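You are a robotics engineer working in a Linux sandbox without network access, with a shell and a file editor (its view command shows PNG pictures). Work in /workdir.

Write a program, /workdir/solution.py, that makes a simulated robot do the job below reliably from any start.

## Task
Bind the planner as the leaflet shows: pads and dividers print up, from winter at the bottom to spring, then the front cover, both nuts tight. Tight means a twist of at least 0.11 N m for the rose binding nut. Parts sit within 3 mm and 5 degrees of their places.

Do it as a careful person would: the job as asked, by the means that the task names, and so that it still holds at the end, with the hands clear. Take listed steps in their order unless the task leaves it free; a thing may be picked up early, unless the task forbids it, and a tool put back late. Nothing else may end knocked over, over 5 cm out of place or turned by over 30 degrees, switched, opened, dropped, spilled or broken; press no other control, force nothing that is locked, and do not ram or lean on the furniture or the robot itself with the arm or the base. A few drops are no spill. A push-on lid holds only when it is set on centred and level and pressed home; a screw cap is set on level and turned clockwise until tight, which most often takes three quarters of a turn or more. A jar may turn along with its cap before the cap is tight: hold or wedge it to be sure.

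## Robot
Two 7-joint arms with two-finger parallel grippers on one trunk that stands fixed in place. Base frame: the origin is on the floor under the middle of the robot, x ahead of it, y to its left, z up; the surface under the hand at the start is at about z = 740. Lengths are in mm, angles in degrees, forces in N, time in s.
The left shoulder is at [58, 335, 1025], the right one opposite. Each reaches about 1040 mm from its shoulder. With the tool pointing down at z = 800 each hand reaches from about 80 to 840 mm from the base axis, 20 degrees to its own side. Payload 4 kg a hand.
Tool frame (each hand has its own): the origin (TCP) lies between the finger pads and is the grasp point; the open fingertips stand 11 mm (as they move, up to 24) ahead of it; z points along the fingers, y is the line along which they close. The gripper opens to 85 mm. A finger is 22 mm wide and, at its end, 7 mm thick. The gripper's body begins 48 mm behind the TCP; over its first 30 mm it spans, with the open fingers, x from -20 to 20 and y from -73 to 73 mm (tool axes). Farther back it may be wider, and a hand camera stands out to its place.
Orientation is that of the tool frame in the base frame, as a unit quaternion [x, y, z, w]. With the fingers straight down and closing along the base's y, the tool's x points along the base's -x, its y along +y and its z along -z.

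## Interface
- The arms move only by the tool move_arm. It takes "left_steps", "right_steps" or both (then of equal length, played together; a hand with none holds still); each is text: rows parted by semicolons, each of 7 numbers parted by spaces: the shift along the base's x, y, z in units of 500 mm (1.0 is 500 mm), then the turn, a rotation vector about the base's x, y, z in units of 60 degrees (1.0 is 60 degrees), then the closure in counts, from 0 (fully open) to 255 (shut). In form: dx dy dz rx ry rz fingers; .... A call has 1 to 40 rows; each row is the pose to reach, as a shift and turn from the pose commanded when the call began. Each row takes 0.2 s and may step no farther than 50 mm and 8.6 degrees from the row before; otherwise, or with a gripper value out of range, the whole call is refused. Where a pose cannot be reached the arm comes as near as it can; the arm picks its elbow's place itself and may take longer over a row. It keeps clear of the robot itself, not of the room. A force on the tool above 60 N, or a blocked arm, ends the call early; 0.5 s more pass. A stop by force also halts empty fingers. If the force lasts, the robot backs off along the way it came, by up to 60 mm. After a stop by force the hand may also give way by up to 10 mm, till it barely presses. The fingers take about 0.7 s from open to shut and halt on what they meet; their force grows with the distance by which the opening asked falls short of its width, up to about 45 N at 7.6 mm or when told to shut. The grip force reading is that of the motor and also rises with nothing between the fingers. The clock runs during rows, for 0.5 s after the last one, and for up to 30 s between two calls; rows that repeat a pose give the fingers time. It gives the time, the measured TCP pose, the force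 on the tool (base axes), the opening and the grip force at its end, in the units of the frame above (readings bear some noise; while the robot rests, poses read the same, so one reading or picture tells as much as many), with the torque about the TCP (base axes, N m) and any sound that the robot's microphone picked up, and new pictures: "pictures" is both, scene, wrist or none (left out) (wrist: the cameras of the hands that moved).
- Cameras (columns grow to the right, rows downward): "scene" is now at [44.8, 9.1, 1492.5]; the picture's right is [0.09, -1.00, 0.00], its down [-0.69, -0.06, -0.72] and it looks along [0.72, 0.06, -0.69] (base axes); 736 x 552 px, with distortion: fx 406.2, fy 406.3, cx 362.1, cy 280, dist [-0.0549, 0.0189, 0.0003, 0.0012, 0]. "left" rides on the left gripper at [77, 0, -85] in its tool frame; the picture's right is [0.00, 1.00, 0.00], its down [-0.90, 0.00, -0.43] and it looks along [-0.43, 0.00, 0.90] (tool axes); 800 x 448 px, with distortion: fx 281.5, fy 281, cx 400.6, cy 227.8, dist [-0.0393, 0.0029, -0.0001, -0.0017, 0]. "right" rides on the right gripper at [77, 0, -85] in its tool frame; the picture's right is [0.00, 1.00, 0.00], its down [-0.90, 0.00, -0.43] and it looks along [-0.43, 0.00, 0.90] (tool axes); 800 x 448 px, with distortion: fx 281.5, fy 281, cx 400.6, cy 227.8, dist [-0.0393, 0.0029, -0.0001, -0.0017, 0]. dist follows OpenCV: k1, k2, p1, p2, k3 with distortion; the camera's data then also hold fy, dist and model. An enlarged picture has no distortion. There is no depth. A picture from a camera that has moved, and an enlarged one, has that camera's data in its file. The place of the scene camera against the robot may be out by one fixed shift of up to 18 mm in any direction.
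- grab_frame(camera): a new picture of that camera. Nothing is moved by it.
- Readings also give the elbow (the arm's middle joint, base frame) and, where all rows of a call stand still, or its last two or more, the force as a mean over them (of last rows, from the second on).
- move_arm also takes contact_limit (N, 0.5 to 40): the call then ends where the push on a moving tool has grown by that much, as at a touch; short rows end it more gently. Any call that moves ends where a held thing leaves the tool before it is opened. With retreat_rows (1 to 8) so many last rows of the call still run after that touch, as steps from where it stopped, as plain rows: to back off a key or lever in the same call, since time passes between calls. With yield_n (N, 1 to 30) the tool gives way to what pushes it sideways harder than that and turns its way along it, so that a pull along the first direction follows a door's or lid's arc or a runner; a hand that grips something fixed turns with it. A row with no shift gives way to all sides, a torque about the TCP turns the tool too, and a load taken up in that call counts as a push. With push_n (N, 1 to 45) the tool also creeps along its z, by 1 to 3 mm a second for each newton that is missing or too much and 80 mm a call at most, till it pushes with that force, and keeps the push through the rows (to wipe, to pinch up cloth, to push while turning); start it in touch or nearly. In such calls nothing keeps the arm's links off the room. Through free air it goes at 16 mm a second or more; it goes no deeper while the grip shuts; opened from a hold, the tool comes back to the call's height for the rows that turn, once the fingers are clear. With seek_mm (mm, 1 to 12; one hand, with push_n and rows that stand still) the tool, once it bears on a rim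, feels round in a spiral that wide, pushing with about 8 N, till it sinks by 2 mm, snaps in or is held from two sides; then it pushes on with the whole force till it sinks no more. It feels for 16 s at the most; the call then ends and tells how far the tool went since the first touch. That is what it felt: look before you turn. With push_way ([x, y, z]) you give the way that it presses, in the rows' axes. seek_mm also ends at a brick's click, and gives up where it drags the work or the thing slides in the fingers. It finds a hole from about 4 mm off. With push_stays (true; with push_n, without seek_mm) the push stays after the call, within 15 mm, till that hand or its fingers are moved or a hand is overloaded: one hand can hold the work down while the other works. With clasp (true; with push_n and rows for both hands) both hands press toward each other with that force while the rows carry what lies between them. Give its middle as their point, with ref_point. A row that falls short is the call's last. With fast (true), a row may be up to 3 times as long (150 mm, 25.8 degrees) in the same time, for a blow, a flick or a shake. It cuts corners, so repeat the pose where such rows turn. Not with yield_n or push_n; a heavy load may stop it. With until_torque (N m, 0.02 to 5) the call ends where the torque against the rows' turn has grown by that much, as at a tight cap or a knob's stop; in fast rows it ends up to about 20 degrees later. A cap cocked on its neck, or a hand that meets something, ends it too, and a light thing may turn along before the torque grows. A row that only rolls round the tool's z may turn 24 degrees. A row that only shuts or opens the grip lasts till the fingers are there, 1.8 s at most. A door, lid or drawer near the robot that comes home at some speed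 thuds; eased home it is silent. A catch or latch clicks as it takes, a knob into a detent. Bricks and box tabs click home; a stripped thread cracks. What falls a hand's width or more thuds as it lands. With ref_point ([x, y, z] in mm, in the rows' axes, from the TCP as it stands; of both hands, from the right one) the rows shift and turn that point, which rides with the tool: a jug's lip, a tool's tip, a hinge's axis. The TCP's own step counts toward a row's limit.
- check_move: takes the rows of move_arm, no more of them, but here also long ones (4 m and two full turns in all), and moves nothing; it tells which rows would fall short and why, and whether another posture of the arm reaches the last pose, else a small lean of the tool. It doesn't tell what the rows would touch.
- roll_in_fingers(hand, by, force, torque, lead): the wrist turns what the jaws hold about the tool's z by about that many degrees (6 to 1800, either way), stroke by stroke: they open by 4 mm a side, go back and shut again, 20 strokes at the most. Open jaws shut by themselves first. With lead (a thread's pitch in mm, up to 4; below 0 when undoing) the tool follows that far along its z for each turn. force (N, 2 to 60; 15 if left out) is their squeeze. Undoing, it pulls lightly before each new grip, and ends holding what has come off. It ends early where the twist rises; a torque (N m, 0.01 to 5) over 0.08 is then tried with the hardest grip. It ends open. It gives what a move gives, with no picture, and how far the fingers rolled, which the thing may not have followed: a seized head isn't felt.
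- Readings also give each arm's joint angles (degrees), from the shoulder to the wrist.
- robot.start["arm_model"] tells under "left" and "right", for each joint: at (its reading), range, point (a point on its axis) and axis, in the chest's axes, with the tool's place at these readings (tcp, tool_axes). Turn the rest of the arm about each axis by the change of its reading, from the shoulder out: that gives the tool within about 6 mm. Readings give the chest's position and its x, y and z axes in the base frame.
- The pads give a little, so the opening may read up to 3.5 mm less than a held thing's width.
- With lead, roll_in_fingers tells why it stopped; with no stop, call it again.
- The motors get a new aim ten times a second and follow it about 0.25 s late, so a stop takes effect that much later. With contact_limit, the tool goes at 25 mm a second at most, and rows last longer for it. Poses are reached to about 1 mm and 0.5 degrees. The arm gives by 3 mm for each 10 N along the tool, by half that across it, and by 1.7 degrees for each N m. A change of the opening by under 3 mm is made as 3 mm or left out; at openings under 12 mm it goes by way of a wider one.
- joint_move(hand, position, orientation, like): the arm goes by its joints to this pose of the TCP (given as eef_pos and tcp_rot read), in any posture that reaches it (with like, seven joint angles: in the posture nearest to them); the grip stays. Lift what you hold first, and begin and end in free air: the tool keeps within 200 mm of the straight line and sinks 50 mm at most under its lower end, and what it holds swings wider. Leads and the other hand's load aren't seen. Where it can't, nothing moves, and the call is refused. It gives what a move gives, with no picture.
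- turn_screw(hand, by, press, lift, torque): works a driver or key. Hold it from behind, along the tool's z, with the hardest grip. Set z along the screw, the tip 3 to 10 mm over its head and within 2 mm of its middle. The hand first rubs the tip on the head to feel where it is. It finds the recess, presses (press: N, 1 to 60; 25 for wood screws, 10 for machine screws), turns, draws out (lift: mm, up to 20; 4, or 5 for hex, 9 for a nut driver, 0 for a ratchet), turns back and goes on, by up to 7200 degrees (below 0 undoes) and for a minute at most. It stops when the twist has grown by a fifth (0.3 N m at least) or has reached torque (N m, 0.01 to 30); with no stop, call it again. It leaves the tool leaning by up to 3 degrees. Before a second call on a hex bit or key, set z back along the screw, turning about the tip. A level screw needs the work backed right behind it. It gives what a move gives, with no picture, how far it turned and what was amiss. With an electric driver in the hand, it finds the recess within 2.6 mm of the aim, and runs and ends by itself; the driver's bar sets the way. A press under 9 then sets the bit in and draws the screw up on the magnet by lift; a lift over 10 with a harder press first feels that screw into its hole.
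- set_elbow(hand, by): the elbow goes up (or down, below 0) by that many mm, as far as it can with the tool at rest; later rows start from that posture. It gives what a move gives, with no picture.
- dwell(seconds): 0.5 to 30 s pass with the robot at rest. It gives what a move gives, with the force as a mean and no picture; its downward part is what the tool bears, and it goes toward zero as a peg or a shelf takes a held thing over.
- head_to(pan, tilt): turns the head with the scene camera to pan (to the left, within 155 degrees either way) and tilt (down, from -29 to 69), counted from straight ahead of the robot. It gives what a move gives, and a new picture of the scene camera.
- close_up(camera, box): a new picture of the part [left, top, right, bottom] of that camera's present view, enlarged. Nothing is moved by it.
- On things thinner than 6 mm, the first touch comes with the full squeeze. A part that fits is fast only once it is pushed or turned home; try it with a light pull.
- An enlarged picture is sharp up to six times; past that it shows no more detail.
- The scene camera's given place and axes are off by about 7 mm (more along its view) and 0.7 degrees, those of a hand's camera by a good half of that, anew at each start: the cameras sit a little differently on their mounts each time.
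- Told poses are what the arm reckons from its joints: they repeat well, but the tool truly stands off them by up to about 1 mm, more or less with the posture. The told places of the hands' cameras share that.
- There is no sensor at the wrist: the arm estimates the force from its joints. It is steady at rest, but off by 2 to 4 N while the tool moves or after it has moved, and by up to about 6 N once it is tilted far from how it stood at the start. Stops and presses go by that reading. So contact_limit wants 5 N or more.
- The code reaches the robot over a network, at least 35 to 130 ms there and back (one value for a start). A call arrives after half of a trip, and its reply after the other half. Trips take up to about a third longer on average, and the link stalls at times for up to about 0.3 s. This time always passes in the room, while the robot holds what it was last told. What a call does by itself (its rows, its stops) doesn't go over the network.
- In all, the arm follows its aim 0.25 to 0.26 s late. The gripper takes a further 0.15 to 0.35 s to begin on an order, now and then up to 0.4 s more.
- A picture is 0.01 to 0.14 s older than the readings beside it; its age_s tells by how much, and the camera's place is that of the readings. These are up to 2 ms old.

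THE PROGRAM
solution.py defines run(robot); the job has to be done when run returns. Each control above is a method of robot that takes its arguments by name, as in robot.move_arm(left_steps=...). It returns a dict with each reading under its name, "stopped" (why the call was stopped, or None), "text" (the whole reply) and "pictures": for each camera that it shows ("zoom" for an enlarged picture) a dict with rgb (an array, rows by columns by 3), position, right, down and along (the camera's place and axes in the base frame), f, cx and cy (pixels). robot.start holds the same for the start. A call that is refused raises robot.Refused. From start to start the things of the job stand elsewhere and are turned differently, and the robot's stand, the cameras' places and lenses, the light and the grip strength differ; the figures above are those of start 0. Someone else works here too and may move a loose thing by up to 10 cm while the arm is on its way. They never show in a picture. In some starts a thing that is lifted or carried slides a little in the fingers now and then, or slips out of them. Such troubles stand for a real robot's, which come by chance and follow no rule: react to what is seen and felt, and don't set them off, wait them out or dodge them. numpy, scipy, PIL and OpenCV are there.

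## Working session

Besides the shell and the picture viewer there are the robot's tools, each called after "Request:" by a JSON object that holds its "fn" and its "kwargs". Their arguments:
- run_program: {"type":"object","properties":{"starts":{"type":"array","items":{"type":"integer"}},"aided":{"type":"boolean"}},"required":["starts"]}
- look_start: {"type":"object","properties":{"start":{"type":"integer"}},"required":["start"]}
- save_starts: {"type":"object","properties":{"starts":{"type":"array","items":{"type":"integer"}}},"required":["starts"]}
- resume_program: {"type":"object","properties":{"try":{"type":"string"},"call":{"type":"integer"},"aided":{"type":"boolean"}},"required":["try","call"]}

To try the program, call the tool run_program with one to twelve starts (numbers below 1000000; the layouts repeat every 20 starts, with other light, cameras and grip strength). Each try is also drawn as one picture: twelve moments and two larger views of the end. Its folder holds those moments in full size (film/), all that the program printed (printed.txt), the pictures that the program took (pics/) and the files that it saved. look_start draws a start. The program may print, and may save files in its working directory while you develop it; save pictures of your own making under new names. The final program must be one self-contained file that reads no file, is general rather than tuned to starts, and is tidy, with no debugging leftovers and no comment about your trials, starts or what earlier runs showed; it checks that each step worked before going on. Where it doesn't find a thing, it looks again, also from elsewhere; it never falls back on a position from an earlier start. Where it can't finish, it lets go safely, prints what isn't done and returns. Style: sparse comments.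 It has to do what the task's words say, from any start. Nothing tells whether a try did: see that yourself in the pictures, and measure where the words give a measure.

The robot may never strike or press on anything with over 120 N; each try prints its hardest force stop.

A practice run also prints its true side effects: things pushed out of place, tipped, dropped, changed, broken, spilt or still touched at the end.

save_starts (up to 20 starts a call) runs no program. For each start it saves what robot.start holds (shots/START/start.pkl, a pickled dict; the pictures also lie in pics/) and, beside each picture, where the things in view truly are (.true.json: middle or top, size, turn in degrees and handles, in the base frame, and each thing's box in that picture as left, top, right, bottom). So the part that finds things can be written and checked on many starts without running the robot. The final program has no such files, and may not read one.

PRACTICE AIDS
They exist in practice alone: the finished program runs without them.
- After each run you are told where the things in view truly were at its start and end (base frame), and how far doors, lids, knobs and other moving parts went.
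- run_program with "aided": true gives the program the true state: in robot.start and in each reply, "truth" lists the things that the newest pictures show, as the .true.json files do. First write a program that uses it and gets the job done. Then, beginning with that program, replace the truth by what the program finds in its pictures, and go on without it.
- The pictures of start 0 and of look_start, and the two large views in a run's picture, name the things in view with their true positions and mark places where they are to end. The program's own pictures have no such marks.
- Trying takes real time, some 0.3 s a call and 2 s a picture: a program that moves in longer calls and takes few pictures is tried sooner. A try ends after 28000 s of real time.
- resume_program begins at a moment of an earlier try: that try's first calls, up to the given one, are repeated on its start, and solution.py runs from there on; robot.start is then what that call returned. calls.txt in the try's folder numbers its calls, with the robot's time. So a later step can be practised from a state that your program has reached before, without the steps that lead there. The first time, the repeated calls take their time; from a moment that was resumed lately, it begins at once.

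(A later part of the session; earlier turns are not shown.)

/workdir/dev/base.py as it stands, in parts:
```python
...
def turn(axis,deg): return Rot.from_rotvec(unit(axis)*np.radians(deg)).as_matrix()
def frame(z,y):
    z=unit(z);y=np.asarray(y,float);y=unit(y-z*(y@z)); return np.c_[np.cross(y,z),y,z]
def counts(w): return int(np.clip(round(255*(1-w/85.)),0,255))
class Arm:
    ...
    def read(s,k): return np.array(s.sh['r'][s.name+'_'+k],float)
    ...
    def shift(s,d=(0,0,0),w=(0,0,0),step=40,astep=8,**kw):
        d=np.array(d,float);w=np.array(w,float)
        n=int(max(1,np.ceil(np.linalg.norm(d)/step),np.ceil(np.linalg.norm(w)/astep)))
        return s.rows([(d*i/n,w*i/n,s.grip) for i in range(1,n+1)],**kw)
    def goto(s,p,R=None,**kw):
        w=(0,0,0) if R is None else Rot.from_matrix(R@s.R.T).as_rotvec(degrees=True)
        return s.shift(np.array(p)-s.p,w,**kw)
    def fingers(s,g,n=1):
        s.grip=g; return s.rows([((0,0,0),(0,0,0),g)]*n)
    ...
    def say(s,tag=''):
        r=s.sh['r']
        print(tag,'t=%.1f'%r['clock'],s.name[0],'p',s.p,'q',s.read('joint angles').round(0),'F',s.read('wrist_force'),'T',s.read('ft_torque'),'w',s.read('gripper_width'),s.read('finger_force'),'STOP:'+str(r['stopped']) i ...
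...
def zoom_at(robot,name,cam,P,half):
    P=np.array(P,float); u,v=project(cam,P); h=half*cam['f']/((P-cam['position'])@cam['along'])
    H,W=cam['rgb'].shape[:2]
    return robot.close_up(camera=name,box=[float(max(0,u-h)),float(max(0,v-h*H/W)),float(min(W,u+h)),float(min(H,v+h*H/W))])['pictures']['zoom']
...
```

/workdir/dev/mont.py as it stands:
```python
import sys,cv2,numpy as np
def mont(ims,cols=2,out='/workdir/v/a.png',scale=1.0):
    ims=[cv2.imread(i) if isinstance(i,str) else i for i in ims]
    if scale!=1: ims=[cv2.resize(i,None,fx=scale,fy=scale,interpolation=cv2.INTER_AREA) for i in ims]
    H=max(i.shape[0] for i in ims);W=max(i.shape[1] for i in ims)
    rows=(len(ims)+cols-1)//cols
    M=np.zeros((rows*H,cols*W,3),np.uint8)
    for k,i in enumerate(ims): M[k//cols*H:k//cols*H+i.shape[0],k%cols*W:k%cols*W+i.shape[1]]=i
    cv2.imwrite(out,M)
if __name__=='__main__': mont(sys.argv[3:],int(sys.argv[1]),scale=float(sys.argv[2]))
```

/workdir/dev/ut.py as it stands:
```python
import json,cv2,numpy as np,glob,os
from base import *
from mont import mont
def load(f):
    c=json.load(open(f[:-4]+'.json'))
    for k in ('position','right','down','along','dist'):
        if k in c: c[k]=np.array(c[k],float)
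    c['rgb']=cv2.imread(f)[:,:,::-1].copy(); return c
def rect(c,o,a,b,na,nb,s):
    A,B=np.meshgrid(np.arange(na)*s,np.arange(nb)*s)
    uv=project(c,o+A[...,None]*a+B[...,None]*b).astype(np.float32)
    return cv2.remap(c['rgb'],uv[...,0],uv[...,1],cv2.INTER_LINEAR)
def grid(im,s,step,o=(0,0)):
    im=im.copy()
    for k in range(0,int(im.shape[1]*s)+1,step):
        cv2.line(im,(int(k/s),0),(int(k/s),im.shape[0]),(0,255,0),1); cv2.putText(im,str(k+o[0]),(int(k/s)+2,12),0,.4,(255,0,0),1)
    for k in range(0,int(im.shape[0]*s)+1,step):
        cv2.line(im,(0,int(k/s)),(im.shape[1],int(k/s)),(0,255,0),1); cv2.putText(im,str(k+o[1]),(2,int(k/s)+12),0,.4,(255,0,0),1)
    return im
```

```bash
cd /workdir/runs/005_start2; grep -E "^tip|^hover|^down|foot_top" printed.txt | cut -c1-170 | head -30; tail -3 calls.txt; cd pics; python3 /workdir/dev/mont.py 3 0.62 $(ls *zoom.png | sed -n '1,6p;10,12p;25,27p')
```

```text
tip closed t=27.9 r p [ 570.4 -400.2  763.6] q [-13.  48.  -8.  92.  10.  42.   0.] F [0.3 0.9 1.8] T [-0.31  0.35 -0.05] w 0.0 17.8 STOP:stopped in row 17 (right hand): 
tip 23 t=33.1 r p [ 570.8 -400.1  764. ] q [-13.  48.  -8.  91.  10.  42.   0.] F [-1.1  1.   2. ] T [-0.04  0.29  0.23] w 22.7 0.1 STOP:stopped in row 13 (right hand): t
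hover t=51.0 r p [710.9  19.9 838.5] q [ 37.  69. -13.  93. -45. -75. -68.] F [ 4.3 -2.5  0.5] T [-0.19  0.23  0.47] w 4.9 22.8 
    {'name': 'blue page pad', 'centre': [765.0, 19.0, 830.0], 'size': [150.0, 105.0, 5.0], 'yaw': -90.0, 'tilt': 9, 'foot_top_z': [819.0, 841.0]}
down t=57.6 r p [711.2  20.5 813.5] q [ 38.  72. -13.  91. -44. -76. -69.] F [ 4.9 -2.1  1.9] T [-0.37  0.22  0.55] w 4.9 22.1 
    {'name': 'blue page pad', 'centre': [764.0, 20.0, 780.0], 'size': [150.0, 105.0, 5.0], 'yaw': -90.0, 'tilt': 0, 'foot_top_z': [778.0, 783.0]}
hover t=86.2 l p [712.1  20.1 836.9] q [ 23.  74. -32.  95. -37. -89. -56.] F [-1.4  0.3  0.6] T [-0.08  0.12 -0.19] w 1.9 18.5 
    {'name': 'blue tab divider', 'centre': [759.0, 21.0, 830.0], 'size': [150.0, 119.0, 2.0], 'yaw': -90.0, 'tilt': 9, 'foot_top_z': [819.0, 841.0]}
down t=91.6 l p [711.9  19.6 817.2] q [ 24.  77. -31.  93. -35. -90. -58.] F [-4.6  2.1  8.6] T [-0.3  -0.33 -0.42] w 4.9 21.4 
    {'name': 'blue tab divider', 'centre': [757.0, 20.0, 784.0], 'size': [150.0, 119.0, 2.0], 'yaw': -90.0, 'tilt': 0, 'foot_top_z': [783.0, 785.0]}
hover t=121.2 r p [711.8  19.7 837.1] q [ 44.  68.  -2.  93. -48. -70. -75.] F [ 3.7 -2.   0.2] T [-0.25 -0.15  0.46] w 4.9 22.4 
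    {'name': 'orange page pad', 'centre': [766.0, 20.0, 829.0], 'size': [150.0, 105.0, 5.0], 'yaw': -90.0, 'tilt': 8, 'foot_top_z': [819.0, 840.0]}
down t=127.5 r p [712.1  19.7 810.9] q [ 44.  72.  -2.  91. -48. -71. -76.] F [ 5.5 -2.2 -0.2] T [-0.27  0.01  0.69] w 4.9 21.7 
    {'name': 'orange page pad', 'centre': [764.0, 20.0, 787.0], 'size': [150.0, 105.0, 5.0], 'yaw': -90.0, 'tilt': 0, 'foot_top_z': [785.0, 790.0]}
hover t=157.1 l p [712.   19.9 836.9] q [ 28.  71. -24.  96. -39. -84. -63.] F [-1.9  2.4  0.2] T [-0.35  0.08 -0.37] w 1.9 18.2 
    {'name': 'orange tab divider', 'centre': [759.0, 20.0, 830.0], 'size': [150.0, 119.0, 2.0], 'yaw': -90.0, 'tilt': 9, 'foot_top_z': [818.0, 841.0]}
down t=163.2 l p [711.1  20.  811.2] q [ 28.  74. -23.  95. -38. -84. -64.] F [-0.8  1.8  1.2] T [-0.13  0.15 -0.43] w 1.9 18.5 
    {'name': 'orange tab divider', 'centre': [757.0, 20.0, 791.0], 'size': [150.0, 119.0, 2.0], 'yaw': -90.0, 'tilt': 0, 'foot_top_z': [790.0, 792.0]}
hover t=192.5 r p [713.1  20.5 838. ] q [ 46.  68.   1.  93. -50. -67. -76.] F [ 4.7 -2.6  0.3] T [-0.3   0.01  0.68] w 4.9 21.8 
    {'name': 'yellow page pad', 'centre': [767.0, 20.0, 830.0], 'size': [150.0, 105.0, 5.0], 'yaw': -90.0, 'tilt': 9, 'foot_top_z': [819.0, 841.0]}
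down t=197.9 r p [712.4  19.9 814.9] q [ 46.  71.   1.  91. -50. -68. -77.] F [ 4.6 -2.4  0.7] T [-0.25  0.21  0.63] w 4.9 21.9 
    {'name': 'yellow page pad', 'centre': [764.0, 20.0, 794.0], 'size': [150.0, 105.0, 5.0], 'yaw': -90.0, 'tilt': 0, 'foot_top_z': [792.0, 797.0]}
hover t=228.2 l p [713.3  19.6 837.5] q [ 28.  72. -26.  93. -43. -86. -60.] F [-0.4  0.4  1.1] T [-0.08  0.05 -0.11] w 1.9 18.2 
    {'name': 'yellow tab divider', 'centre': [760.0, 21.0, 831.0], 'size': [150.0, 119.0, 2.0], 'yaw': -90.0, 'tilt': 9, 'foot_top_z': [820.0, 841.0]}
down t=233.7 l p [713.1  19.  824.8] q [ 29.  75. -25.  91. -42. -88. -61.] F [-3.5  5.1  8. ] T [-0.38 -0.45 -0.58] w 2.7 18.8 
    {'name': 'yellow tab divider', 'centre': [759.0, 20.0, 798.0], 'size': [150.0, 119.0, 2.0], 'yaw': -90.0, 'tilt': 0, 'foot_top_z': [797.0, 799.0]}
hover t=264.1 r p [712.7  19.3 838.9] q [ 50.  68.   8.  93. -52. -63. -80.] F [ 4.8 -2.3  0.2] T [-0.18  0.02  0.52] w 4.9 22.0 
    {'name': 'green page pad', 'centre': [766.0, 19.0, 831.0], 'size': [150.0, 105.0, 5.0], 'yaw': -90.0, 'tilt': 9, 'foot_top_z': [820.0, 842.0]}
down t=268.6 r p [712.5  20.2 822.6] q [ 50.  70.   8.  92. -52. -64. -81.] F [ 5.  -1.6  1. ] T [-0.25  0.15  0.62] w 4.9 21.9 
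    {'name': 'green page pad', 'centre': [765.0, 20.0, 801.0], 'size': [150.0, 105.0, 5.0], 'yaw': -90.0, 'tilt': 0, 'foot_top_z': [799.0, 804.0]}
208 342.5 s move_arm
209 343.9 s move_arm
210 347.6 s move_arm
```

View /workdir/v/a.png

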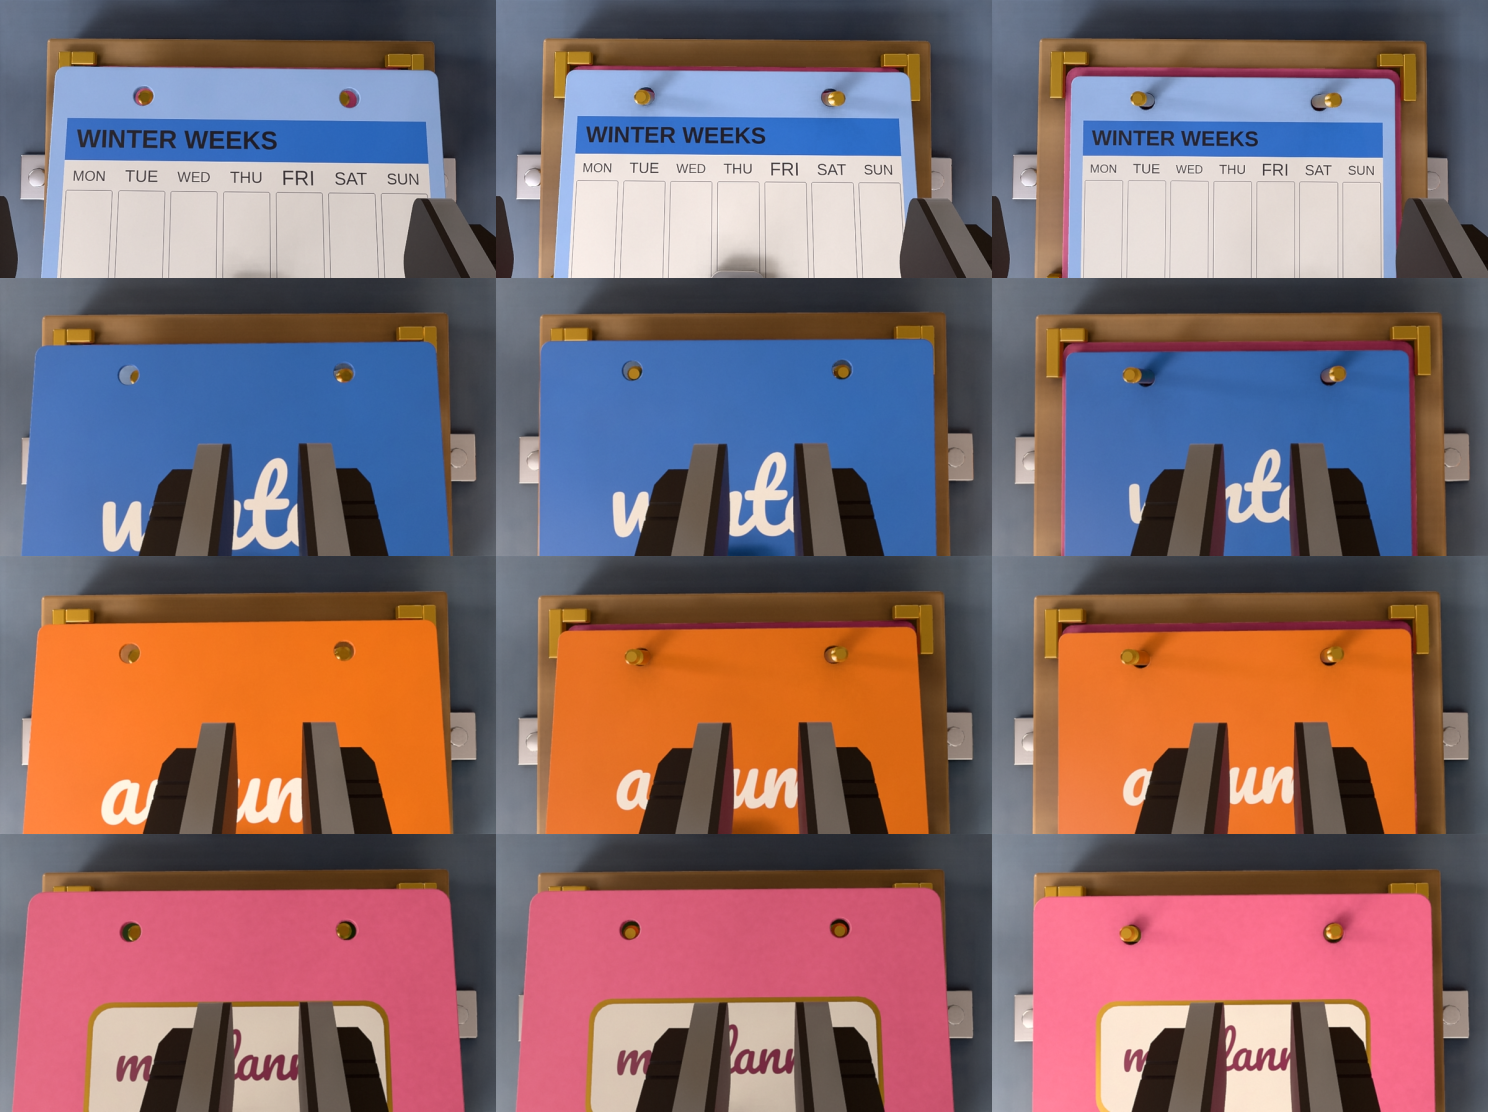

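```bash
cd /workdir/dev && cat > e4.py <<'EOF'
away=frame(-Z,-Y)
def run(robot):
    sh={'r':robot.start}; L=Arm(robot,'left',sh); Rr=Arm(robot,'right',sh)
    A,B=L,Rr
    th=30
    def pose(p,az):
        R=turn(Z,az)@turn(Y,-th)@away
        corner=np.array(p)+turn(Z,az)@X*-2+Z*1.5
        return corner+11*R[:,0]-23.7*R[:,2],R
    nut=np.array([595,23,740.]); post=np.array([806.7,60,817.])
    A.grip=counts(45); B.grip=0
    p,R=pose(nut,-20)
    A.goto(p+150*Z,R); r=A.goto(p+40*Z,R,pictures='wrist'); A.goto(p,R,step=10); A.goto(p,R,pictures='wrist'); A.say('at nut')
    A.fingers(255); A.say('grip')
    r=A.shift([0,0,200],pictures='wrist')
    r=B.goto([600,-130,860],frame([0,1,.1],X),pictures='wrist'); B.say()
    zoom_at(robot,B.name,r['pictures'][B.name],nut+200*Z,25)
    B.goto([620,-260,1000],away)
    az0=np.degrees(np.arctan2(post[1]-335,post[0]-58))
    p,R=pose(post,az0+40)
    A.goto(p+60*Z,R); A.goto(p+4*Z,R); r=A.goto(p+4*Z,R,pictures='both'); A.say('over')
    zoom_at(robot,'scene',r['pictures']['scene'],post,70)
    zoom_at(robot,A.name,r['pictures'][A.name],post,25)
    print([t for t in r['truth'] if 'nut' in t['name']])
    for i in range(9):
        r=A.shift([0,0,-1.2]); A.say('down')
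        if A.read('wrist_force')[2]>7: break
    print(r['text'])
EOF
cat base.py e4.py > ../solution.py
```

```text
(no output)
```

Request:
{"fn": "resume_program", "kwargs": {"try": "005_start2", "call": 210, "aided": true}}

```text
start 2: the program ran to its end; ended at 371 s after 23 calls; force stops 0; side effects: plan nut0 is still touched; picture: runs/006_start2/film.png
truly, at the start (base frame, mm): blue page pad middle [708.0, -256.0, 800.0], turned -5.0 degrees; blue tab divider middle [766.0, 349.0, 807.0], turned 173.0 degrees; orange page pad middle [716.0, -176.0, 800.0], turned -5.0 degrees; orange tab divider middle [752.0, 230.0, 807.0], turned 173.0 degrees; yellow page pad middle [705.0, -296.0, 800.0], turned -5.0 degrees; yellow tab divider middle [771.0, 389.0, 807.0], turned 173.0 degrees; green page pad middle [712.0, -216.0, 800.0], turned -5.0 degrees; green tab divider middle [757.0, 270.0, 807.0], turned 173.0 degrees; planner front cover middle [762.0, 310.0, 804.0], turned 173.0 degrees; rose binding nut middle [595.0, 23.0, 746.0], turned -95.0 degrees; rose binding nut middle [600.0, -112.0, 746.0], turned -110.0 degrees; pad rack middle [710.0, -236.0, 771.0], turned -95.0 degrees; planner back cover middle [765.0, 20.0, 796.0], turned -90.0 degrees
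truly, at the end (base frame, mm): blue page pad middle [764.0, 20.0, 780.0], turned -90.0 degrees; blue tab divider middle [757.0, 20.0, 784.0], turned -90.0 degrees; orange page pad middle [764.0, 20.0, 787.0], turned -90.0 degrees; orange tab divider middle [757.0, 20.0, 791.0], turned -90.0 degrees; yellow page pad middle [764.0, 20.0, 794.0], turned -90.0 degrees; yellow tab divider middle [759.0, 20.0, 798.0], turned -90.0 degrees; green page pad middle [764.0, 20.0, 801.0], turned -90.0 degrees; green tab divider middle [757.0, 20.0, 805.0], turned -90.0 degrees; planner front cover middle [765.0, 20.0, 807.0], turned -90.0 degrees; rose binding nut middle [806.0, 60.0, 821.0], turned -55.0 degrees; rose binding nut middle [600.0, -112.0, 746.0], turned -110.0 degrees; planner back cover middle [765.0, 20.0, 796.0], turned -90.0 degrees; planner leaflet middle [981.0, -56.0, 873.0], turned -88.0 degrees; pad rack middle [710.0, -236.0, 771.0], turned -95.0 degrees; tab rack middle [762.0, 310.0, 771.0], turned -97.0 degrees
pper arm on something outside); the commanded pose is now the measured one
over t=363.2 l p [801.5  58.5 848.1] q [ 31.  64.   6.  44.  20.  54. -58.] F [-1.7  0.1  0. ] T [-0.32 -0.21 -0.49] w 21.9 24.2 
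[{'name': 'rose binding nut', 'centre': [806.0, 60.0, 827.0], 'size': [23.0, 23.0, 12.0], 'yaw': -55.0, 'tilt': 0, 'foot_top_z': [821.0, 834.0]}, {'name': 'rose binding nut', 'centre': [600.0, -112.0, 746.0], 'size': [23.0, 23.0, 12.0], 'yaw': -110.0, 'tilt': 0, 'foot_top_z': [740.0, 752.0]}]
down t=364.9 l p [801.6  58.6 847.4] q [ 30.  64.   6.  44.  20.  54. -58.] F [-1.   0.9 -0.3] T [-0.5  -0.09 -0.5 ] w 21.9 23.7 
down t=365.6 l p [801.8  58.5 846.6] q [ 31.  64.   6.  44.  20.  54. -58.] F [ 0.   0.5 -0.1] T [-0.31  0.05 -0.38] w 21.9 23.9 
down t=366.4 l p [801.7  58.7 845.4] q [ 31.  64.   7.  44.  20.  54. -58.] F [-0.2  1.2  0.7] T [-0.46  0.04 -0.26] w 21.9 23.7 
down t=367.2 l p [801.6  58.6 844.4] q [ 31.  64.   7.  44.  20.  53. -58.] F [-0.3  0.8  0.8] T [-0.41  0.13 -0.24] w 21.9 24.0 
down t=367.9 l p [801.4  58.7 843. ] q [ 31.  64.   7.  44.  20.  53. -58.] F [-1.1  1.4  0.4] T [-0.53 -0.03 -0.29] w 21.9 23.8 
down t=368.7 l p [801.5  58.5 841.7] q [ 31.  64.   7.  44.  20.  53. -58.] F [-1.   1.2  1.2] T [-0.53  0.06 -0.27] w 21.9 23.4 
down t=369.4 l p [801.5  58.5 841.7] q [ 31.  64.   7.  44.  20.  53. -58.] F [-1.6  1.6  3.2] T [-0.53  0.11 -0.27] w 21.9 23.6 
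down t=370.2 l p [801.5  58.5 841.7] q [ 31.  64.   7.  44.  20.  53. -58.] F [-2.5  2.   5.7] T [-0.52  0.15 -0.26] w 21.9 23.3 
down t=370.9 l p [801.5  58.5 841.7] q [ 31.  64.   7.  44.  20.  53. -58.] F [-2.9  2.2  6.8] T [-0.5   0.17 -0.28] w 21.9 24.4 
clock: 370.9
left_eef_pos: [801.5, 58.5, 841.7]
left_tcp_rot: [0.951, 0.168, 0.257, -0.045]
left_wrist_force: [-2.9, 2.2, 6.8]
left_ft_torque: [-0.5, 0.17, -0.28]
left_gripper_width: 21.9
left_finger_force: 24.4
left_joint angles: [30.6, 64.3, 6.7, 43.9, 20.4, 53.1, -58.5]
left_elbow: [388.9, 140.9, 1207.1]
right_eef_pos: [619.8, -261.3, 998.7]
right_tcp_rot: [1.0, -0.003, -0.002, 0.0]
right_wrist_force: [-0.6, 1.2, 0.2]
right_ft_torque: [-0.09, 0.11, 0.06]
right_gripper_width: 85.3
right_finger_force: 0.1
right_joint angles: [-12.0, 43.4, -42.5, 61.0, 27.6, 85.0, -24.7]
right_elbow: [338.0, -396.0, 1334.0]
left joints allow a turn about the tool's z of: [250.0, -130.0]
chest position: [-0.2, -0.1, 1024.8]
chest axes: [[1.0, 0.0, 0.0002], [0.0, 1.0, 0.0], [-0.0002, 0.0, 1.0]]
head pan, tilt: [2.3, 42.0]
stops so far: 1
```

```bash
cd /workdir/runs/006_start2; head -5 printed.txt | cut -c1-400; cd pics; ls *.png;  python3 /workdir/dev/mont.py 3 0.62 $(ls *.png | tail -9)
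```

```text
at nut t=352.9 l p [591.   24.  767.4] q [ 40.  47.  10. 104.  28.   0. -43.] F [0.2 1.8 1.7] T [-0.42  0.16 -0.26] w 44.8 0.0 
grip t=354.1 l p [590.9  24.  767.2] q [ 40.  47.  10. 104.  28.   0. -43.] F [0.2 1.8 1.7] T [-0.41  0.16 -0.26] w 21.9 23.8 
 t=358.0 r p [ 616.  -227.3  965.7] q [-33.  41. -58.  88.  25.  48.  -8.] F [1.3 0.5 0.6] T [-0.03  0.11  0.03] w 85.3 0.1 STOP:stopped in row 6 (right hand): the arm was blocked (upper arm on something outside); the commanded pose is now the measured one
over t=363.2 l p [801.5  58.5 848.1] q [ 31.  64.   6.  44.  20.  54. -58.] F [-1.7  0.1  0. ] T [-0.32 -0.21 -0.49] w 21.9 24.2 
[{'name': 'rose binding nut', 'centre': [806.0, 60.0, 827.0], 'size': [23.0, 23.0, 12.0], 'yaw': -55.0, 'tilt': 0, 'foot_top_z': [821.0, 834.0]}, {'name': 'rose binding nut', 'centre': [600.0, -112.0, 746.0], 'size': [23.0, 23.0, 12.0], 'yaw': -110.0, 'tilt': 0, 'foot_top_z': [740.0, 752.0]}]
250_left.png
253_left.png
255_left.png
256_right.png
257_zoom.png
261_left.png
261_scene.png
262_zoom.png
263_zoom.png
```

View /workdir/v/a.png

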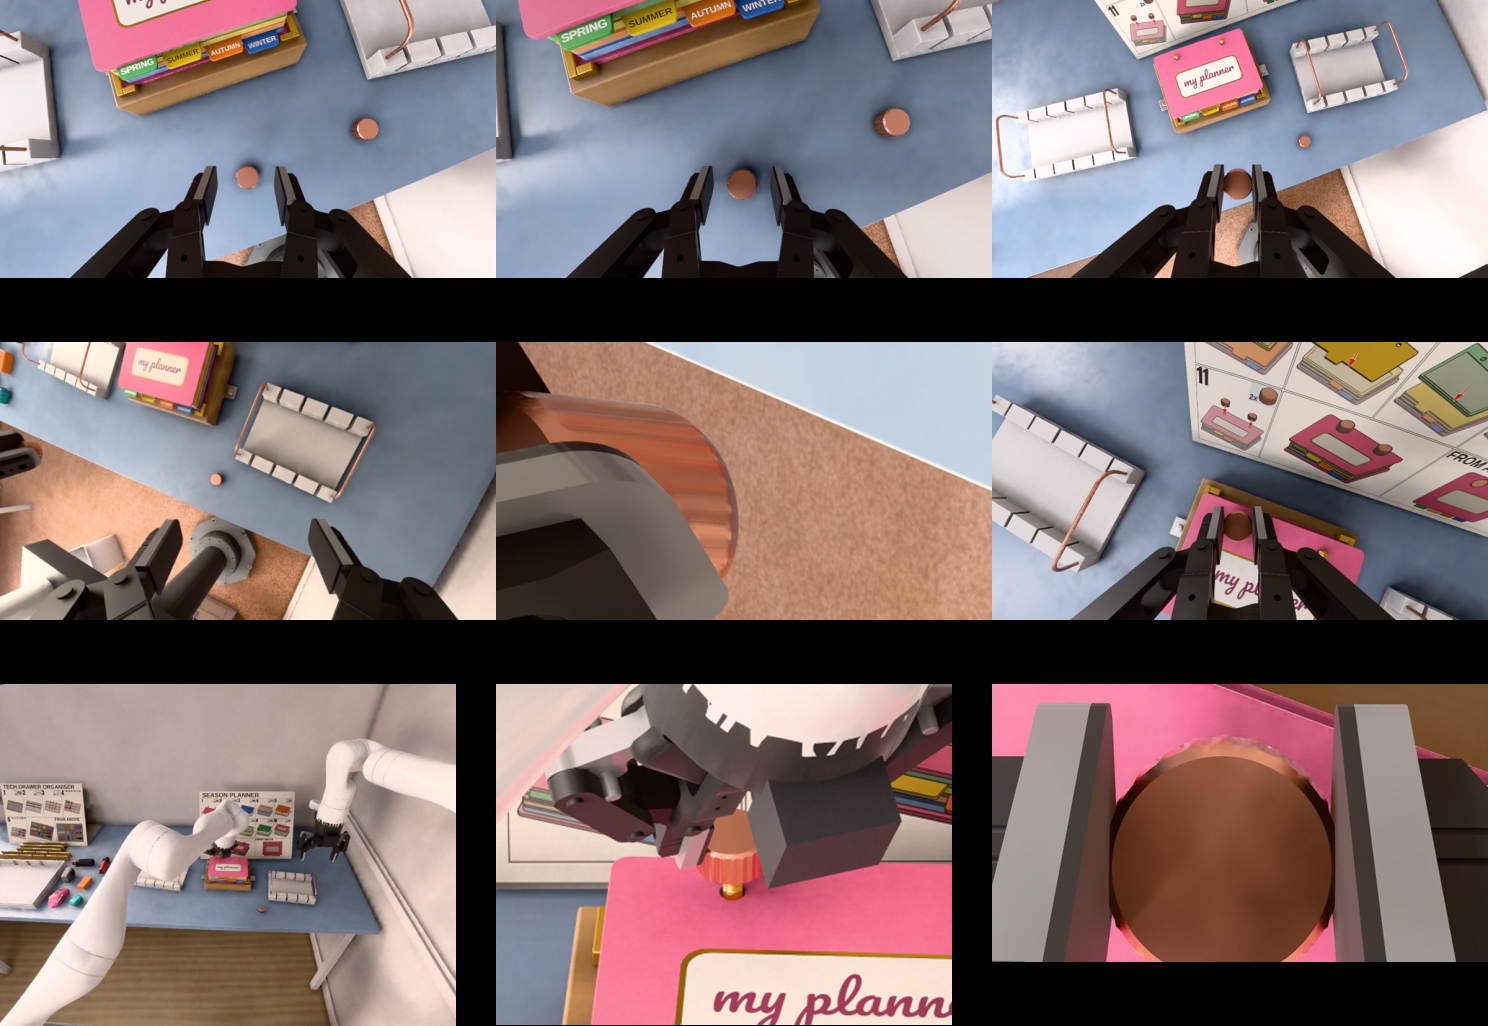

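```bash
cd /workdir/runs; ls 006_start2/film | head -20; python3 -c "
import sys; sys.path.insert(0,'../dev')
from ut import *
a=cv2.imread('003_start2/pics/013_scene.png'); b=cv2.imread('006_start2/pics/261_scene.png'); c=cv2.imread('003_start2/pics/000_scene.png')
f=lambda i,x,y:cv2.resize(i[y:y+160,x:x+160],None,fx=3,fy=3,interpolation=cv2.INTER_CUBIC)
mont([f(a,290,260),f(a,130,140),f(b,290,160),f(b,450,160),f(c,230,200),f(c,520,200)],3)
"
```

```text
00_0s.png
01_28s.png
02_44s.png
03_70s.png
04_94s.png
05_112s.png
06_142s.png
07_170s.png
08_212s.png
09_266s.png
10_317s.png
11_371s.png
```

View /workdir/v/a.png

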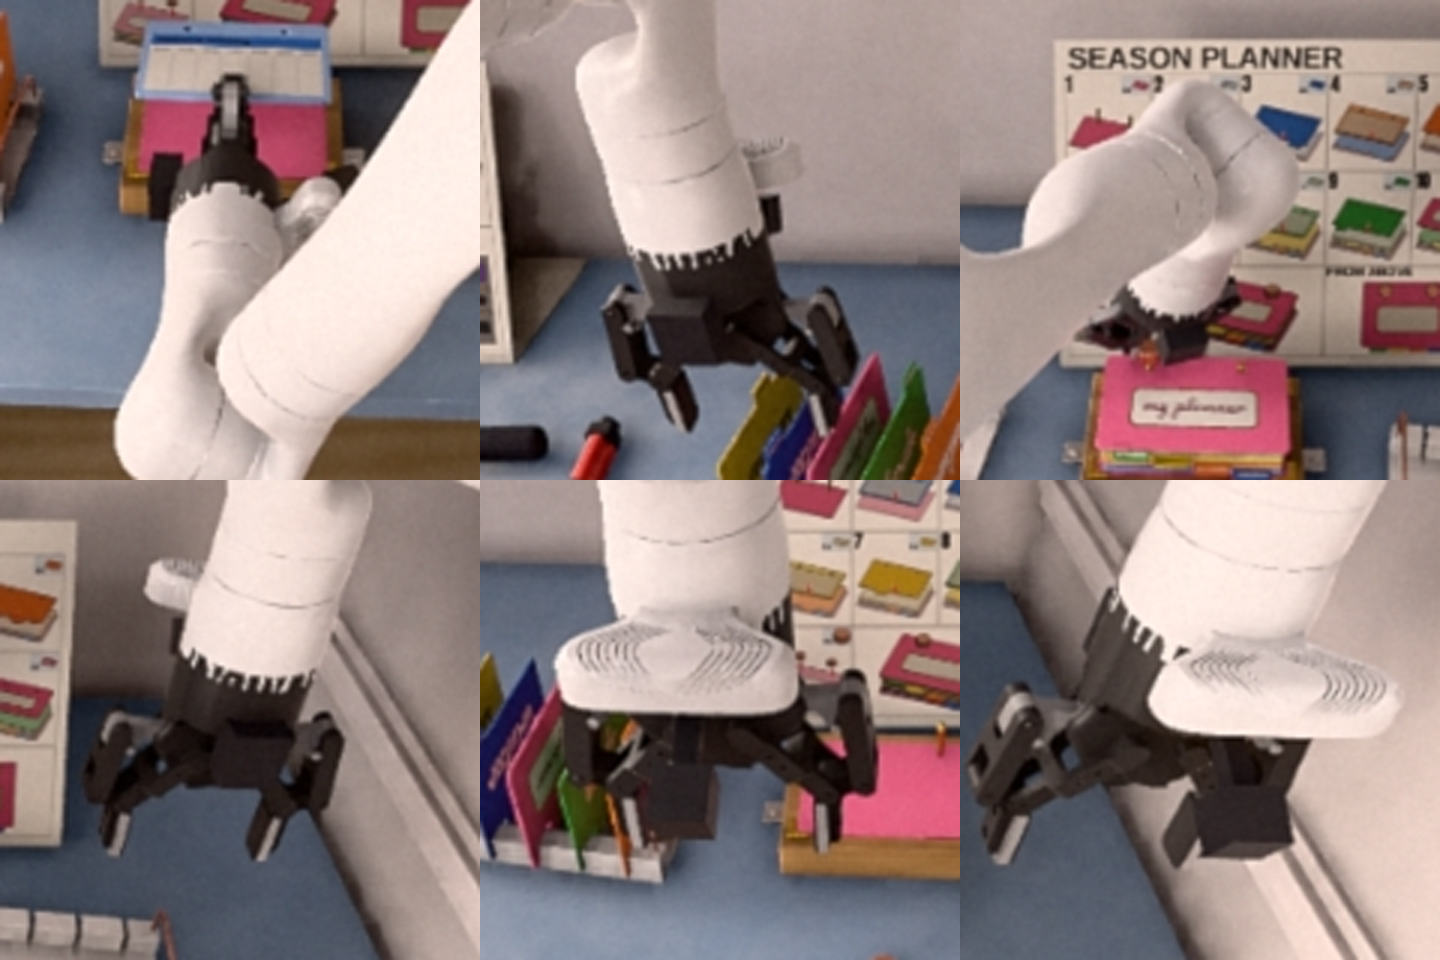

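```bash
cd /workdir/dev && cat > e5.py <<'EOF'
away=frame(-Z,-Y)
def run(robot):
    sh={'r':robot.start}; L=Arm(robot,'left',sh); Rr=Arm(robot,'right',sh)
    A,B=L,Rr
    th=30
    def pose(p,az):
        R=turn(Z,az)@turn(Y,-th)@away
        corner=np.array(p)+turn(Z,az)@X*-2+Z*1.5
        return corner+11*R[:,0]-23.7*R[:,2],R
    nut=np.array([595,23,740.]); post=np.array([806.7,60,817.])
    A.grip=counts(45); B.grip=0
    p,R=pose(nut,-20)
    A.goto(p+150*Z,R); r=A.goto(p+40*Z,R); A.goto(p,R,step=10); A.goto(p,R); A.say('at nut')
    A.fingers(255); A.say('grip')
    r=A.shift([0,0,200])
    az0=np.degrees(np.arctan2(post[1]-335,post[0]-58))
    p,R=pose(post,az0+40)
    A.goto(p+60*Z,R); A.goto(p+4*Z,R); r=A.goto(p+4*Z,R); A.say('over')
    A.shift([0,0,-8],step=1); A.say('down')
    def nutinfo():
        r=robot.grab_frame(camera='left'); t=[t for t in r['truth'] if 'nut' in t['name'] and t['centre'][2]>790]
        print('    nut',[(a['centre'],a['yaw'],a['tilt']) for a in t]); return t[0]['foot_top_z'][0] if t else 812
    nutinfo()
    for k in range(14):
        t0=A.read('ft_torque')[2]; log=[]
        for j in range(4):
            r=A.shift(w=[0,0,-20],astep=5,ref_point=(post-A.p).tolist())
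            log.append((A.read('ft_torque')[2],A.read('wrist_force').tolist()))
            if r['stopped'] or 'sound' in r['text']: print(r['text'])
        print(k,'t0',t0,log); z=nutinfo()
        if log[-1][0]-t0>0.6 and log[-1][0]>0.4: break
        A.fingers(counts(32)); 
        A.shift(w=[0,0,80],ref_point=(post-A.p).tolist())
        p,R=pose([post[0],post[1],z],az0+40); A.goto(p,R); t1=A.read('ft_torque')[2]; A.fingers(255); A.say('  regrip %.2f'%t1)
    A.fingers(counts(40)); A.shift([0,0,60]); nutinfo()
EOF
cat base.py e5.py > ../solution.py
```

```text
(no output)
```

Request:
{"fn": "resume_program", "kwargs": {"try": "005_start2", "call": 210, "aided": true}}

```text
start 2: the program ran to its end; ended at 534 s after 140 calls; force stops 0; side effects: none; picture: runs/007_start2/film.png
truly, at the start (base frame, mm): blue page pad middle [708.0, -256.0, 800.0], turned -5.0 degrees; blue tab divider middle [766.0, 349.0, 807.0], turned 173.0 degrees; orange page pad middle [716.0, -176.0, 800.0], turned -5.0 degrees; orange tab divider middle [752.0, 230.0, 807.0], turned 173.0 degrees; yellow page pad middle [705.0, -296.0, 800.0], turned -5.0 degrees; yellow tab divider middle [771.0, 389.0, 807.0], turned 173.0 degrees; green page pad middle [712.0, -216.0, 800.0], turned -5.0 degrees; green tab divider middle [757.0, 270.0, 807.0], turned 173.0 degrees; planner front cover middle [762.0, 310.0, 804.0], turned 173.0 degrees; rose binding nut middle [595.0, 23.0, 746.0], turned -95.0 degrees; rose binding nut middle [600.0, -112.0, 746.0], turned -110.0 degrees; pad rack middle [710.0, -236.0, 771.0], turned -95.0 degrees; planner back cover middle [765.0, 20.0, 796.0], turned -90.0 degrees
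truly, at the end (base frame, mm): blue page pad middle [765.0, 20.0, 780.0], turned -91.0 degrees; blue tab divider middle [758.0, 20.0, 784.0], turned -91.0 degrees; orange page pad middle [765.0, 20.0, 787.0], turned -91.0 degrees; orange tab divider middle [758.0, 20.0, 791.0], turned -91.0 degrees; yellow page pad middle [765.0, 20.0, 794.0], turned -91.0 degrees; yellow tab divider middle [758.0, 19.0, 798.0], turned -90.0 degrees; green page pad middle [765.0, 20.0, 801.0], turned -91.0 degrees; green tab divider middle [758.0, 20.0, 805.0], turned -91.0 degrees; planner front cover middle [765.0, 19.0, 807.0], turned -91.0 degrees; rose binding nut middle [806.0, 59.0, 818.0], turned -99.0 degrees; rose binding nut middle [600.0, -112.0, 746.0], turned -110.0 degrees; planner back cover middle [765.0, 20.0, 796.0], turned -90.0 degrees; planner leaflet middle [981.0, -56.0, 873.0], turned -88.0 degrees; pad rack middle [710.0, -236.0, 771.0], turned -95.0 degrees; tab rack middle [762.0, 310.0, 771.0], turned -97.0 degrees
p.float64(-0.15), [-0.9, -2.5, 1.2]), (np.float64(-0.37), [-0.5, -2.0, 1.4]), (np.float64(-0.25), [1.6, -4.8, 2.0]), (np.float64(-0.12), [1.5, -2.6, 0.2])]
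    nut [([806.0, 60.0, 819.0], 24.0, 0)]
  regrip -0.21 t=458.3 l p [802.8  58.9 840.4] q [ 32.  65.  10.  43.  17.  53. -56.] F [-1.   0.6  1.8] T [-0.26  0.09 -0.13] w 22.7 23.9 
8 t0 -0.13 [(np.float64(-0.14), [-0.3, -1.9, -0.5]), (np.float64(-0.34), [0.0, -0.7, 1.2]), (np.float64(-0.08), [-0.2, -1.5, 0.9]), (np.float64(-0.04), [1.3, -3.5, 0.9])]
    nut [([806.0, 60.0, 819.0], -56.0, 0)]
  regrip -0.33 t=469.9 l p [803.1  58.7 841. ] q [ 32.  64.  11.  44.  15.  52. -56.] F [ 1.4  2.8 -0.2] T [-0.36 -0.04 -0.3 ] w 22.4 23.8 
9 t0 -0.3 [(np.float64(-0.41), [-0.9, 1.4, -1.0]), (np.float64(-0.39), [-0.9, 0.9, 1.3]), (np.float64(-0.13), [1.3, -0.9, 0.7]), (np.float64(-0.09), [2.0, -1.0, 0.7])]
    nut [([806.0, 60.0, 819.0], -136.0, 0)]
  regrip -0.15 t=481.1 l p [802.2  58.9 839.2] q [ 32.  65.  11.  43.  16.  53. -56.] F [-0.2  1.7  0.6] T [-0.43 -0.09 -0.13] w 22.7 24.0 
10 t0 -0.13 [(np.float64(-0.33), [-1.8, 0.2, 0.7]), (np.float64(-0.28), [-0.6, -0.9, 1.4]), (np.float64(-0.17), [-1.5, -2.5, -0.7]), (np.float64(-0.25), [-0.3, -2.5, -0.2])]
    nut [([806.0, 60.0, 818.0], 143.0, 0)]
  regrip -0.55 t=494.3 l p [802.   58.4 838.8] q [ 32.  64.  12.  44.  14.  52. -56.] F [ 0.5  4.  -1.2] T [-0.77 -0.2  -0.52] w 22.7 24.1 
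11 t0 -0.52 [(np.float64(-0.11), [0.7, -2.7, -0.6]), (np.float64(-0.32), [0.2, -2.9, 1.7]), (np.float64(-0.23), [1.8, -3.5, -1.1]), (np.float64(0.04), [-0.6, -3.7, 1.7])]
    nut [([806.0, 60.0, 818.0], 63.0, 0)]
  regrip -0.50 t=509.5 l p [802.5  58.7 838.8] q [ 33.  65.  13.  44.  13.  53. -55.] F [0.6 0.8 1.2] T [-0.32 -0.08 -0.31] w 22.4 23.2 
12 t0 -0.31 [(np.float64(-0.12), [-0.4, 1.2, -1.0]), (np.float64(-0.31), [-1.1, -0.3, 0.4]), (np.float64(-0.27), [0.0, -2.1, 0.7]), (np.float64(-0.14), [0.5, -2.8, 1.3])]
    nut [([806.0, 60.0, 818.0], -17.0, 0)]
  regrip -0.16 t=521.1 l p [802.6  57.7 839.6] q [ 33.  65.  14.  43.  12.  53. -54.] F [-1.9  3.5  0.8] T [-0.56 -0.09 -0.42] w 22.7 23.4 
13 t0 -0.42 [(np.float64(-0.46), [1.6, 3.0, 0.5]), (np.float64(-0.15), [-1.0, 0.9, -0.6]), (np.float64(-0.05), [0.1, -1.7, 2.5]), (np.float64(-0.18), [0.0, -1.8, 0.7])]
    nut [([806.0, 60.0, 818.0], -98.0, 0)]
  regrip -0.22 t=532.3 l p [802.8  58.3 839. ] q [ 33.  65.  15.  43.  10.  53. -54.] F [-0.4  1.2  0.6] T [-0.61  0.05 -0.19] w 22.7 23.5 
    nut [([806.0, 59.0, 818.0], -99.0, 0)]
```

```bash
cd /workdir; cat $(ls -d runs/* | tail -1)/printed.txt | cut -c1-220
```

```text
at nut t=352.9 l p [590.5  24.6 767.5] q [ 40.  47.  11. 104.  28.  -0. -43.] F [-0.3  2.4  1.3] T [-0.47  0.09 -0.27] w 44.8 0.0 
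grip t=354.0 l p [590.4  24.7 767.5] q [ 40.  47.  11. 104.  28.  -0. -43.] F [-0.3  2.5  1.3] T [-0.51  0.06 -0.26] w 21.9 23.8 
over t=360.6 l p [802.1  59.1 847.4] q [ 30.  64.   6.  44.  20.  54. -58.] F [-0.4  1.6 -0.8] T [-0.56  0.04 -0.25] w 21.9 23.8 
down t=362.8 l p [802.2  58.9 841.9] q [ 30.  64.   6.  44.  20.  53. -58.] F [-1.9 -0.6  3.5] T [-0.28 -0.23 -0.24] w 21.9 23.6 
    nut [([806.0, 60.0, 821.0], -55.0, 0)]
0 t0 -0.24 [(np.float64(-0.33), [-1.1, -0.6, 3.5]), (np.float64(-0.15), [1.5, -1.9, 3.1]), (np.float64(-0.17), [-2.0, -0.8, 2.9]), (np.float64(-0.06), [-1.3, -1.1, 3.4])]
    nut [([806.0, 60.0, 821.0], -135.0, 0)]
  regrip -0.13 t=374.4 l p [802.7  58.2 842.3] q [ 30.  65.   6.  43.  20.  54. -58.] F [0.9 1.3 0.4] T [-0.29 -0.09 -0.29] w 22.7 23.6 
1 t0 -0.29 [(np.float64(-0.33), [1.8, 1.4, 3.1]), (np.float64(-0.39), [0.9, 0.3, 2.4]), (np.float64(-0.01), [0.0, -2.7, 2.7]), (np.float64(-0.13), [1.2, -1.5, 2.2])]
    nut [([806.0, 60.0, 820.0], 144.0, 0)]
  regrip -0.17 t=386.0 l p [802.6  58.5 841.6] q [ 30.  65.   6.  43.  20.  54. -58.] F [-0.2  2.1  0. ] T [-0.42 -0.1  -0.18] w 22.7 23.6 
2 t0 -0.18 [(np.float64(-0.43), [0.3, 1.1, 0.5]), (np.float64(-0.32), [-0.6, 1.1, -0.4]), (np.float64(-0.33), [-0.7, -1.3, 0.9]), (np.float64(0.1), [-1.2, -1.9, -0.2])]
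    nut [([806.0, 60.0, 820.0], 64.0, 0)]
  regrip -0.44 t=397.4 l p [802.9  59.3 842.6] q [ 31.  64.   7.  44.  20.  53. -58.] F [1.7 1.  1.8] T [-0.52  0.13 -0.39] w 22.4 24.0 
3 t0 -0.39 [(np.float64(-0.43), [3.1, -0.1, 0.5]), (np.float64(-0.37), [0.5, -1.8, 1.5]), (np.float64(-0.27), [0.8, -2.7, 1.7]), (np.float64(-0.04), [2.5, -3.3, 2.9])]
    nut [([806.0, 60.0, 820.0], -16.0, 0)]
  regrip -0.14 t=409.5 l p [802.4  58.7 842.1] q [ 31.  64.   7.  44.  20.  53. -58.] F [-0.7  1.6  1.7] T [-0.39  0.03 -0.21] w 22.7 24.1 
4 t0 -0.21 [(np.float64(-0.07), [-0.5, 0.2, -0.8]), (np.float64(-0.22), [-1.3, 0.4, 0.9]), (np.float64(-0.02), [-1.3, -3.2, -0.4]), (np.float64(-0.21), [0.1, -3.4, 1.9])]
    nut [([806.0, 60.0, 820.0], -96.0, 0)]
  regrip -0.35 t=421.4 l p [802.5  58.4 840.7] q [ 30.  64.   7.  44.  20.  53. -58.] F [-0.8  2.9  0.2] T [-0.69 -0.01 -0.37] w 22.7 24.0 
5 t0 -0.37 [(np.float64(-0.25), [-2.0, 2.1, -0.7]), (np.float64(-0.04), [0.3, 0.4, 0.5]), (np.float64(-0.32), [0.4, -1.6, 1.3]), (np.float64(-0.3), [0.4, -1.3, 0.2])]
    nut [([806.0, 60.0, 820.0], -176.0, 0)]
  regrip -0.32 t=432.9 l p [802.6  59.2 840.6] q [ 30.  64.   7.  44.  20.  53. -58.] F [-0.7  2.   0. ] T [-0.27 -0.27 -0.33] w 21.9 23.9 
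6 t0 -0.33 [(np.float64(-0.48), [1.2, 1.6, 0.6]), (np.float64(-0.46), [1.4, 1.0, 1.1]), (np.float64(-0.23), [-0.2, -1.3, 1.4]), (np.float64(-0.17), [0.6, -3.5, 2.4])]
    nut [([806.0, 60.0, 819.0], 104.0, 0)]
  regrip -0.36 t=444.9 l p [802.3  59.1 841.1] q [ 31.  64.   9.  44.  18.  52. -58.] F [ 0.2  0.9 -0.6] T [-0.34  0.17 -0.31] w 22.7 23.3 
7 t0 -0.31 [(np.float64(-0.15), [-0.9, -2.5, 1.2]), (np.float64(-0.37), [-0.5, -2.0, 1.4]), (np.float64(-0.25), [1.6, -4.8, 2.0]), (np.float64(-0.12), [1.5, -2.6, 0.2])]
    nut [([806.0, 60.0, 819.0], 24.0, 0)]
  regrip -0.21 t=458.3 l p [802.8  58.9 840.4] q [ 32.  65.  10.  43.  17.  53. -56.] F [-1.   0.6  1.8] T [-0.26  0.09 -0.13] w 22.7 23.9 
8 t0 -0.13 [(np.float64(-0.14), [-0.3, -1.9, -0.5]), (np.float64(-0.34), [0.0, -0.7, 1.2]), (np.float64(-0.08), [-0.2, -1.5, 0.9]), (np.float64(-0.04), [1.3, -3.5, 0.9])]
    nut [([806.0, 60.0, 819.0], -56.0, 0)]
  regrip -0.33 t=469.9 l p [803.1  58.7 841. ] q [ 32.  64.  11.  44.  15.  52. -56.] F [ 1.4  2.8 -0.2] T [-0.36 -0.04 -0.3 ] w 22.4 23.8 
9 t0 -0.3 [(np.float64(-0.41), [-0.9, 1.4, -1.0]), (np.float64(-0.39), [-0.9, 0.9, 1.3]), (np.float64(-0.13), [1.3, -0.9, 0.7]), (np.float64(-0.09), [2.0, -1.0, 0.7])]
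    nut [([806.0, 60.0, 819.0], -136.0, 0)]
  regrip -0.15 t=481.1 l p [802.2  58.9 839.2] q [ 32.  65.  11.  43.  16.  53. -56.] F [-0.2  1.7  0.6] T [-0.43 -0.09 -0.13] w 22.7 24.0 
10 t0 -0.13 [(np.float64(-0.33), [-1.8, 0.2, 0.7]), (np.float64(-0.28), [-0.6, -0.9, 1.4]), (np.float64(-0.17), [-1.5, -2.5, -0.7]), (np.float64(-0.25), [-0.3, -2.5, -0.2])]
    nut [([806.0, 60.0, 818.0], 143.0, 0)]
  regrip -0.55 t=494.3 l p [802.   58.4 838.8] q [ 32.  64.  12.  44.  14.  52. -56.] F [ 0.5  4.  -1.2] T [-0.77 -0.2  -0.52] w 22.7 24.1 
11 t0 -0.52 [(np.float64(-0.11), [0.7, -2.7, -0.6]), (np.float64(-0.32), [0.2, -2.9, 1.7]), (np.float64(-0.23), [1.8, -3.5, -1.1]), (np.float64(0.04), [-0.6, -3.7, 1.7])]
    nut [([806.0, 60.0, 818.0], 63.0, 0)]
  regrip -0.50 t=509.5 l p [802.5  58.7 838.8] q [ 33.  65.  13.  44.  13.  53. -55.] F [0.6 0.8 1.2] T [-0.32 -0.08 -0.31] w 22.4 23.2 
12 t0 -0.31 [(np.float64(-0.12), [-0.4, 1.2, -1.0]), (np.float64(-0.31), [-1.1, -0.3, 0.4]), (np.float64(-0.27), [0.0, -2.1, 0.7]), (np.float64(-0.14), [0.5, -2.8, 1.3])]
    nut [([806.0, 60.0, 818.0], -17.0, 0)]
  regrip -0.16 t=521.1 l p [802.6  57.7 839.6] q [ 33.  65.  14.  43.  12.  53. -54.] F [-1.9  3.5  0.8] T [-0.56 -0.09 -0.42] w 22.7 23.4 
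13 t0 -0.42 [(np.float64(-0.46), [1.6, 3.0, 0.5]), (np.float64(-0.15), [-1.0, 0.9, -0.6]), (np.float64(-0.05), [0.1, -1.7, 2.5]), (np.float64(-0.18), [0.0, -1.8, 0.7])]
    nut [([806.0, 60.0, 818.0], -98.0, 0)]
  regrip -0.22 t=532.3 l p [802.8  58.3 839. ] q [ 33.  65.  15.  43.  10.  53. -54.] F [-0.4  1.2  0.6] T [-0.61  0.05 -0.19] w 22.7 23.5 
    nut [([806.0, 59.0, 818.0], -99.0, 0)]
```

```bash
cd /workdir/dev && python3 -c "
from ut import *
fs=sorted(glob.glob('../runs/005_start2/pics/*zoom.png'))[2::3]
ims=[]
for f in fs[0::2]+fs[1::2]:
    c=load(f); row=[]
    for y in (60,-20):
        im=rect(c,np.array([807+8,y+8,817.]),-Y,-X,160,160,.1); cv2.drawMarker(im,(80,80),(0,255,0),0,8,1); row.append(im[...,::-1])
    ims.append(np.vstack(row)); print(f[-12:],c['position'],c['along'],c['f'])
mont(ims,9)
"
```

```text
038_zoom.png [ 798.3   30.3 1045.3] [ 0.04  0.   -1.  ] 943.4
093_zoom.png [ 798.3   30.8 1045.7] [ 0.04  0.   -1.  ] 946.1
145_zoom.png [ 798.2   29.  1045.3] [ 0.05  0.   -1.  ] 942.8
194_zoom.png [ 798.3   28.1 1045.6] [ 0.05  0.01 -1.  ] 939.6
242_zoom.png [ 798.3    8.6 1045.9] [ 0.04  0.   -1.  ] 951.3
066_zoom.png [ 798.    11.1 1045. ] [ 0.04 -0.   -1.  ] 947.4
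119_zoom.png [ 797.5    9.2 1045.6] [ 0.04 -0.   -1.  ] 948.6
170_zoom.png [ 797.4   10.  1046.6] [ 0.05 -0.01 -1.  ] 952.6
218_zoom.png [ 798.1   10.2 1046.5] [ 0.05 -0.   -1.  ] 950.6
```

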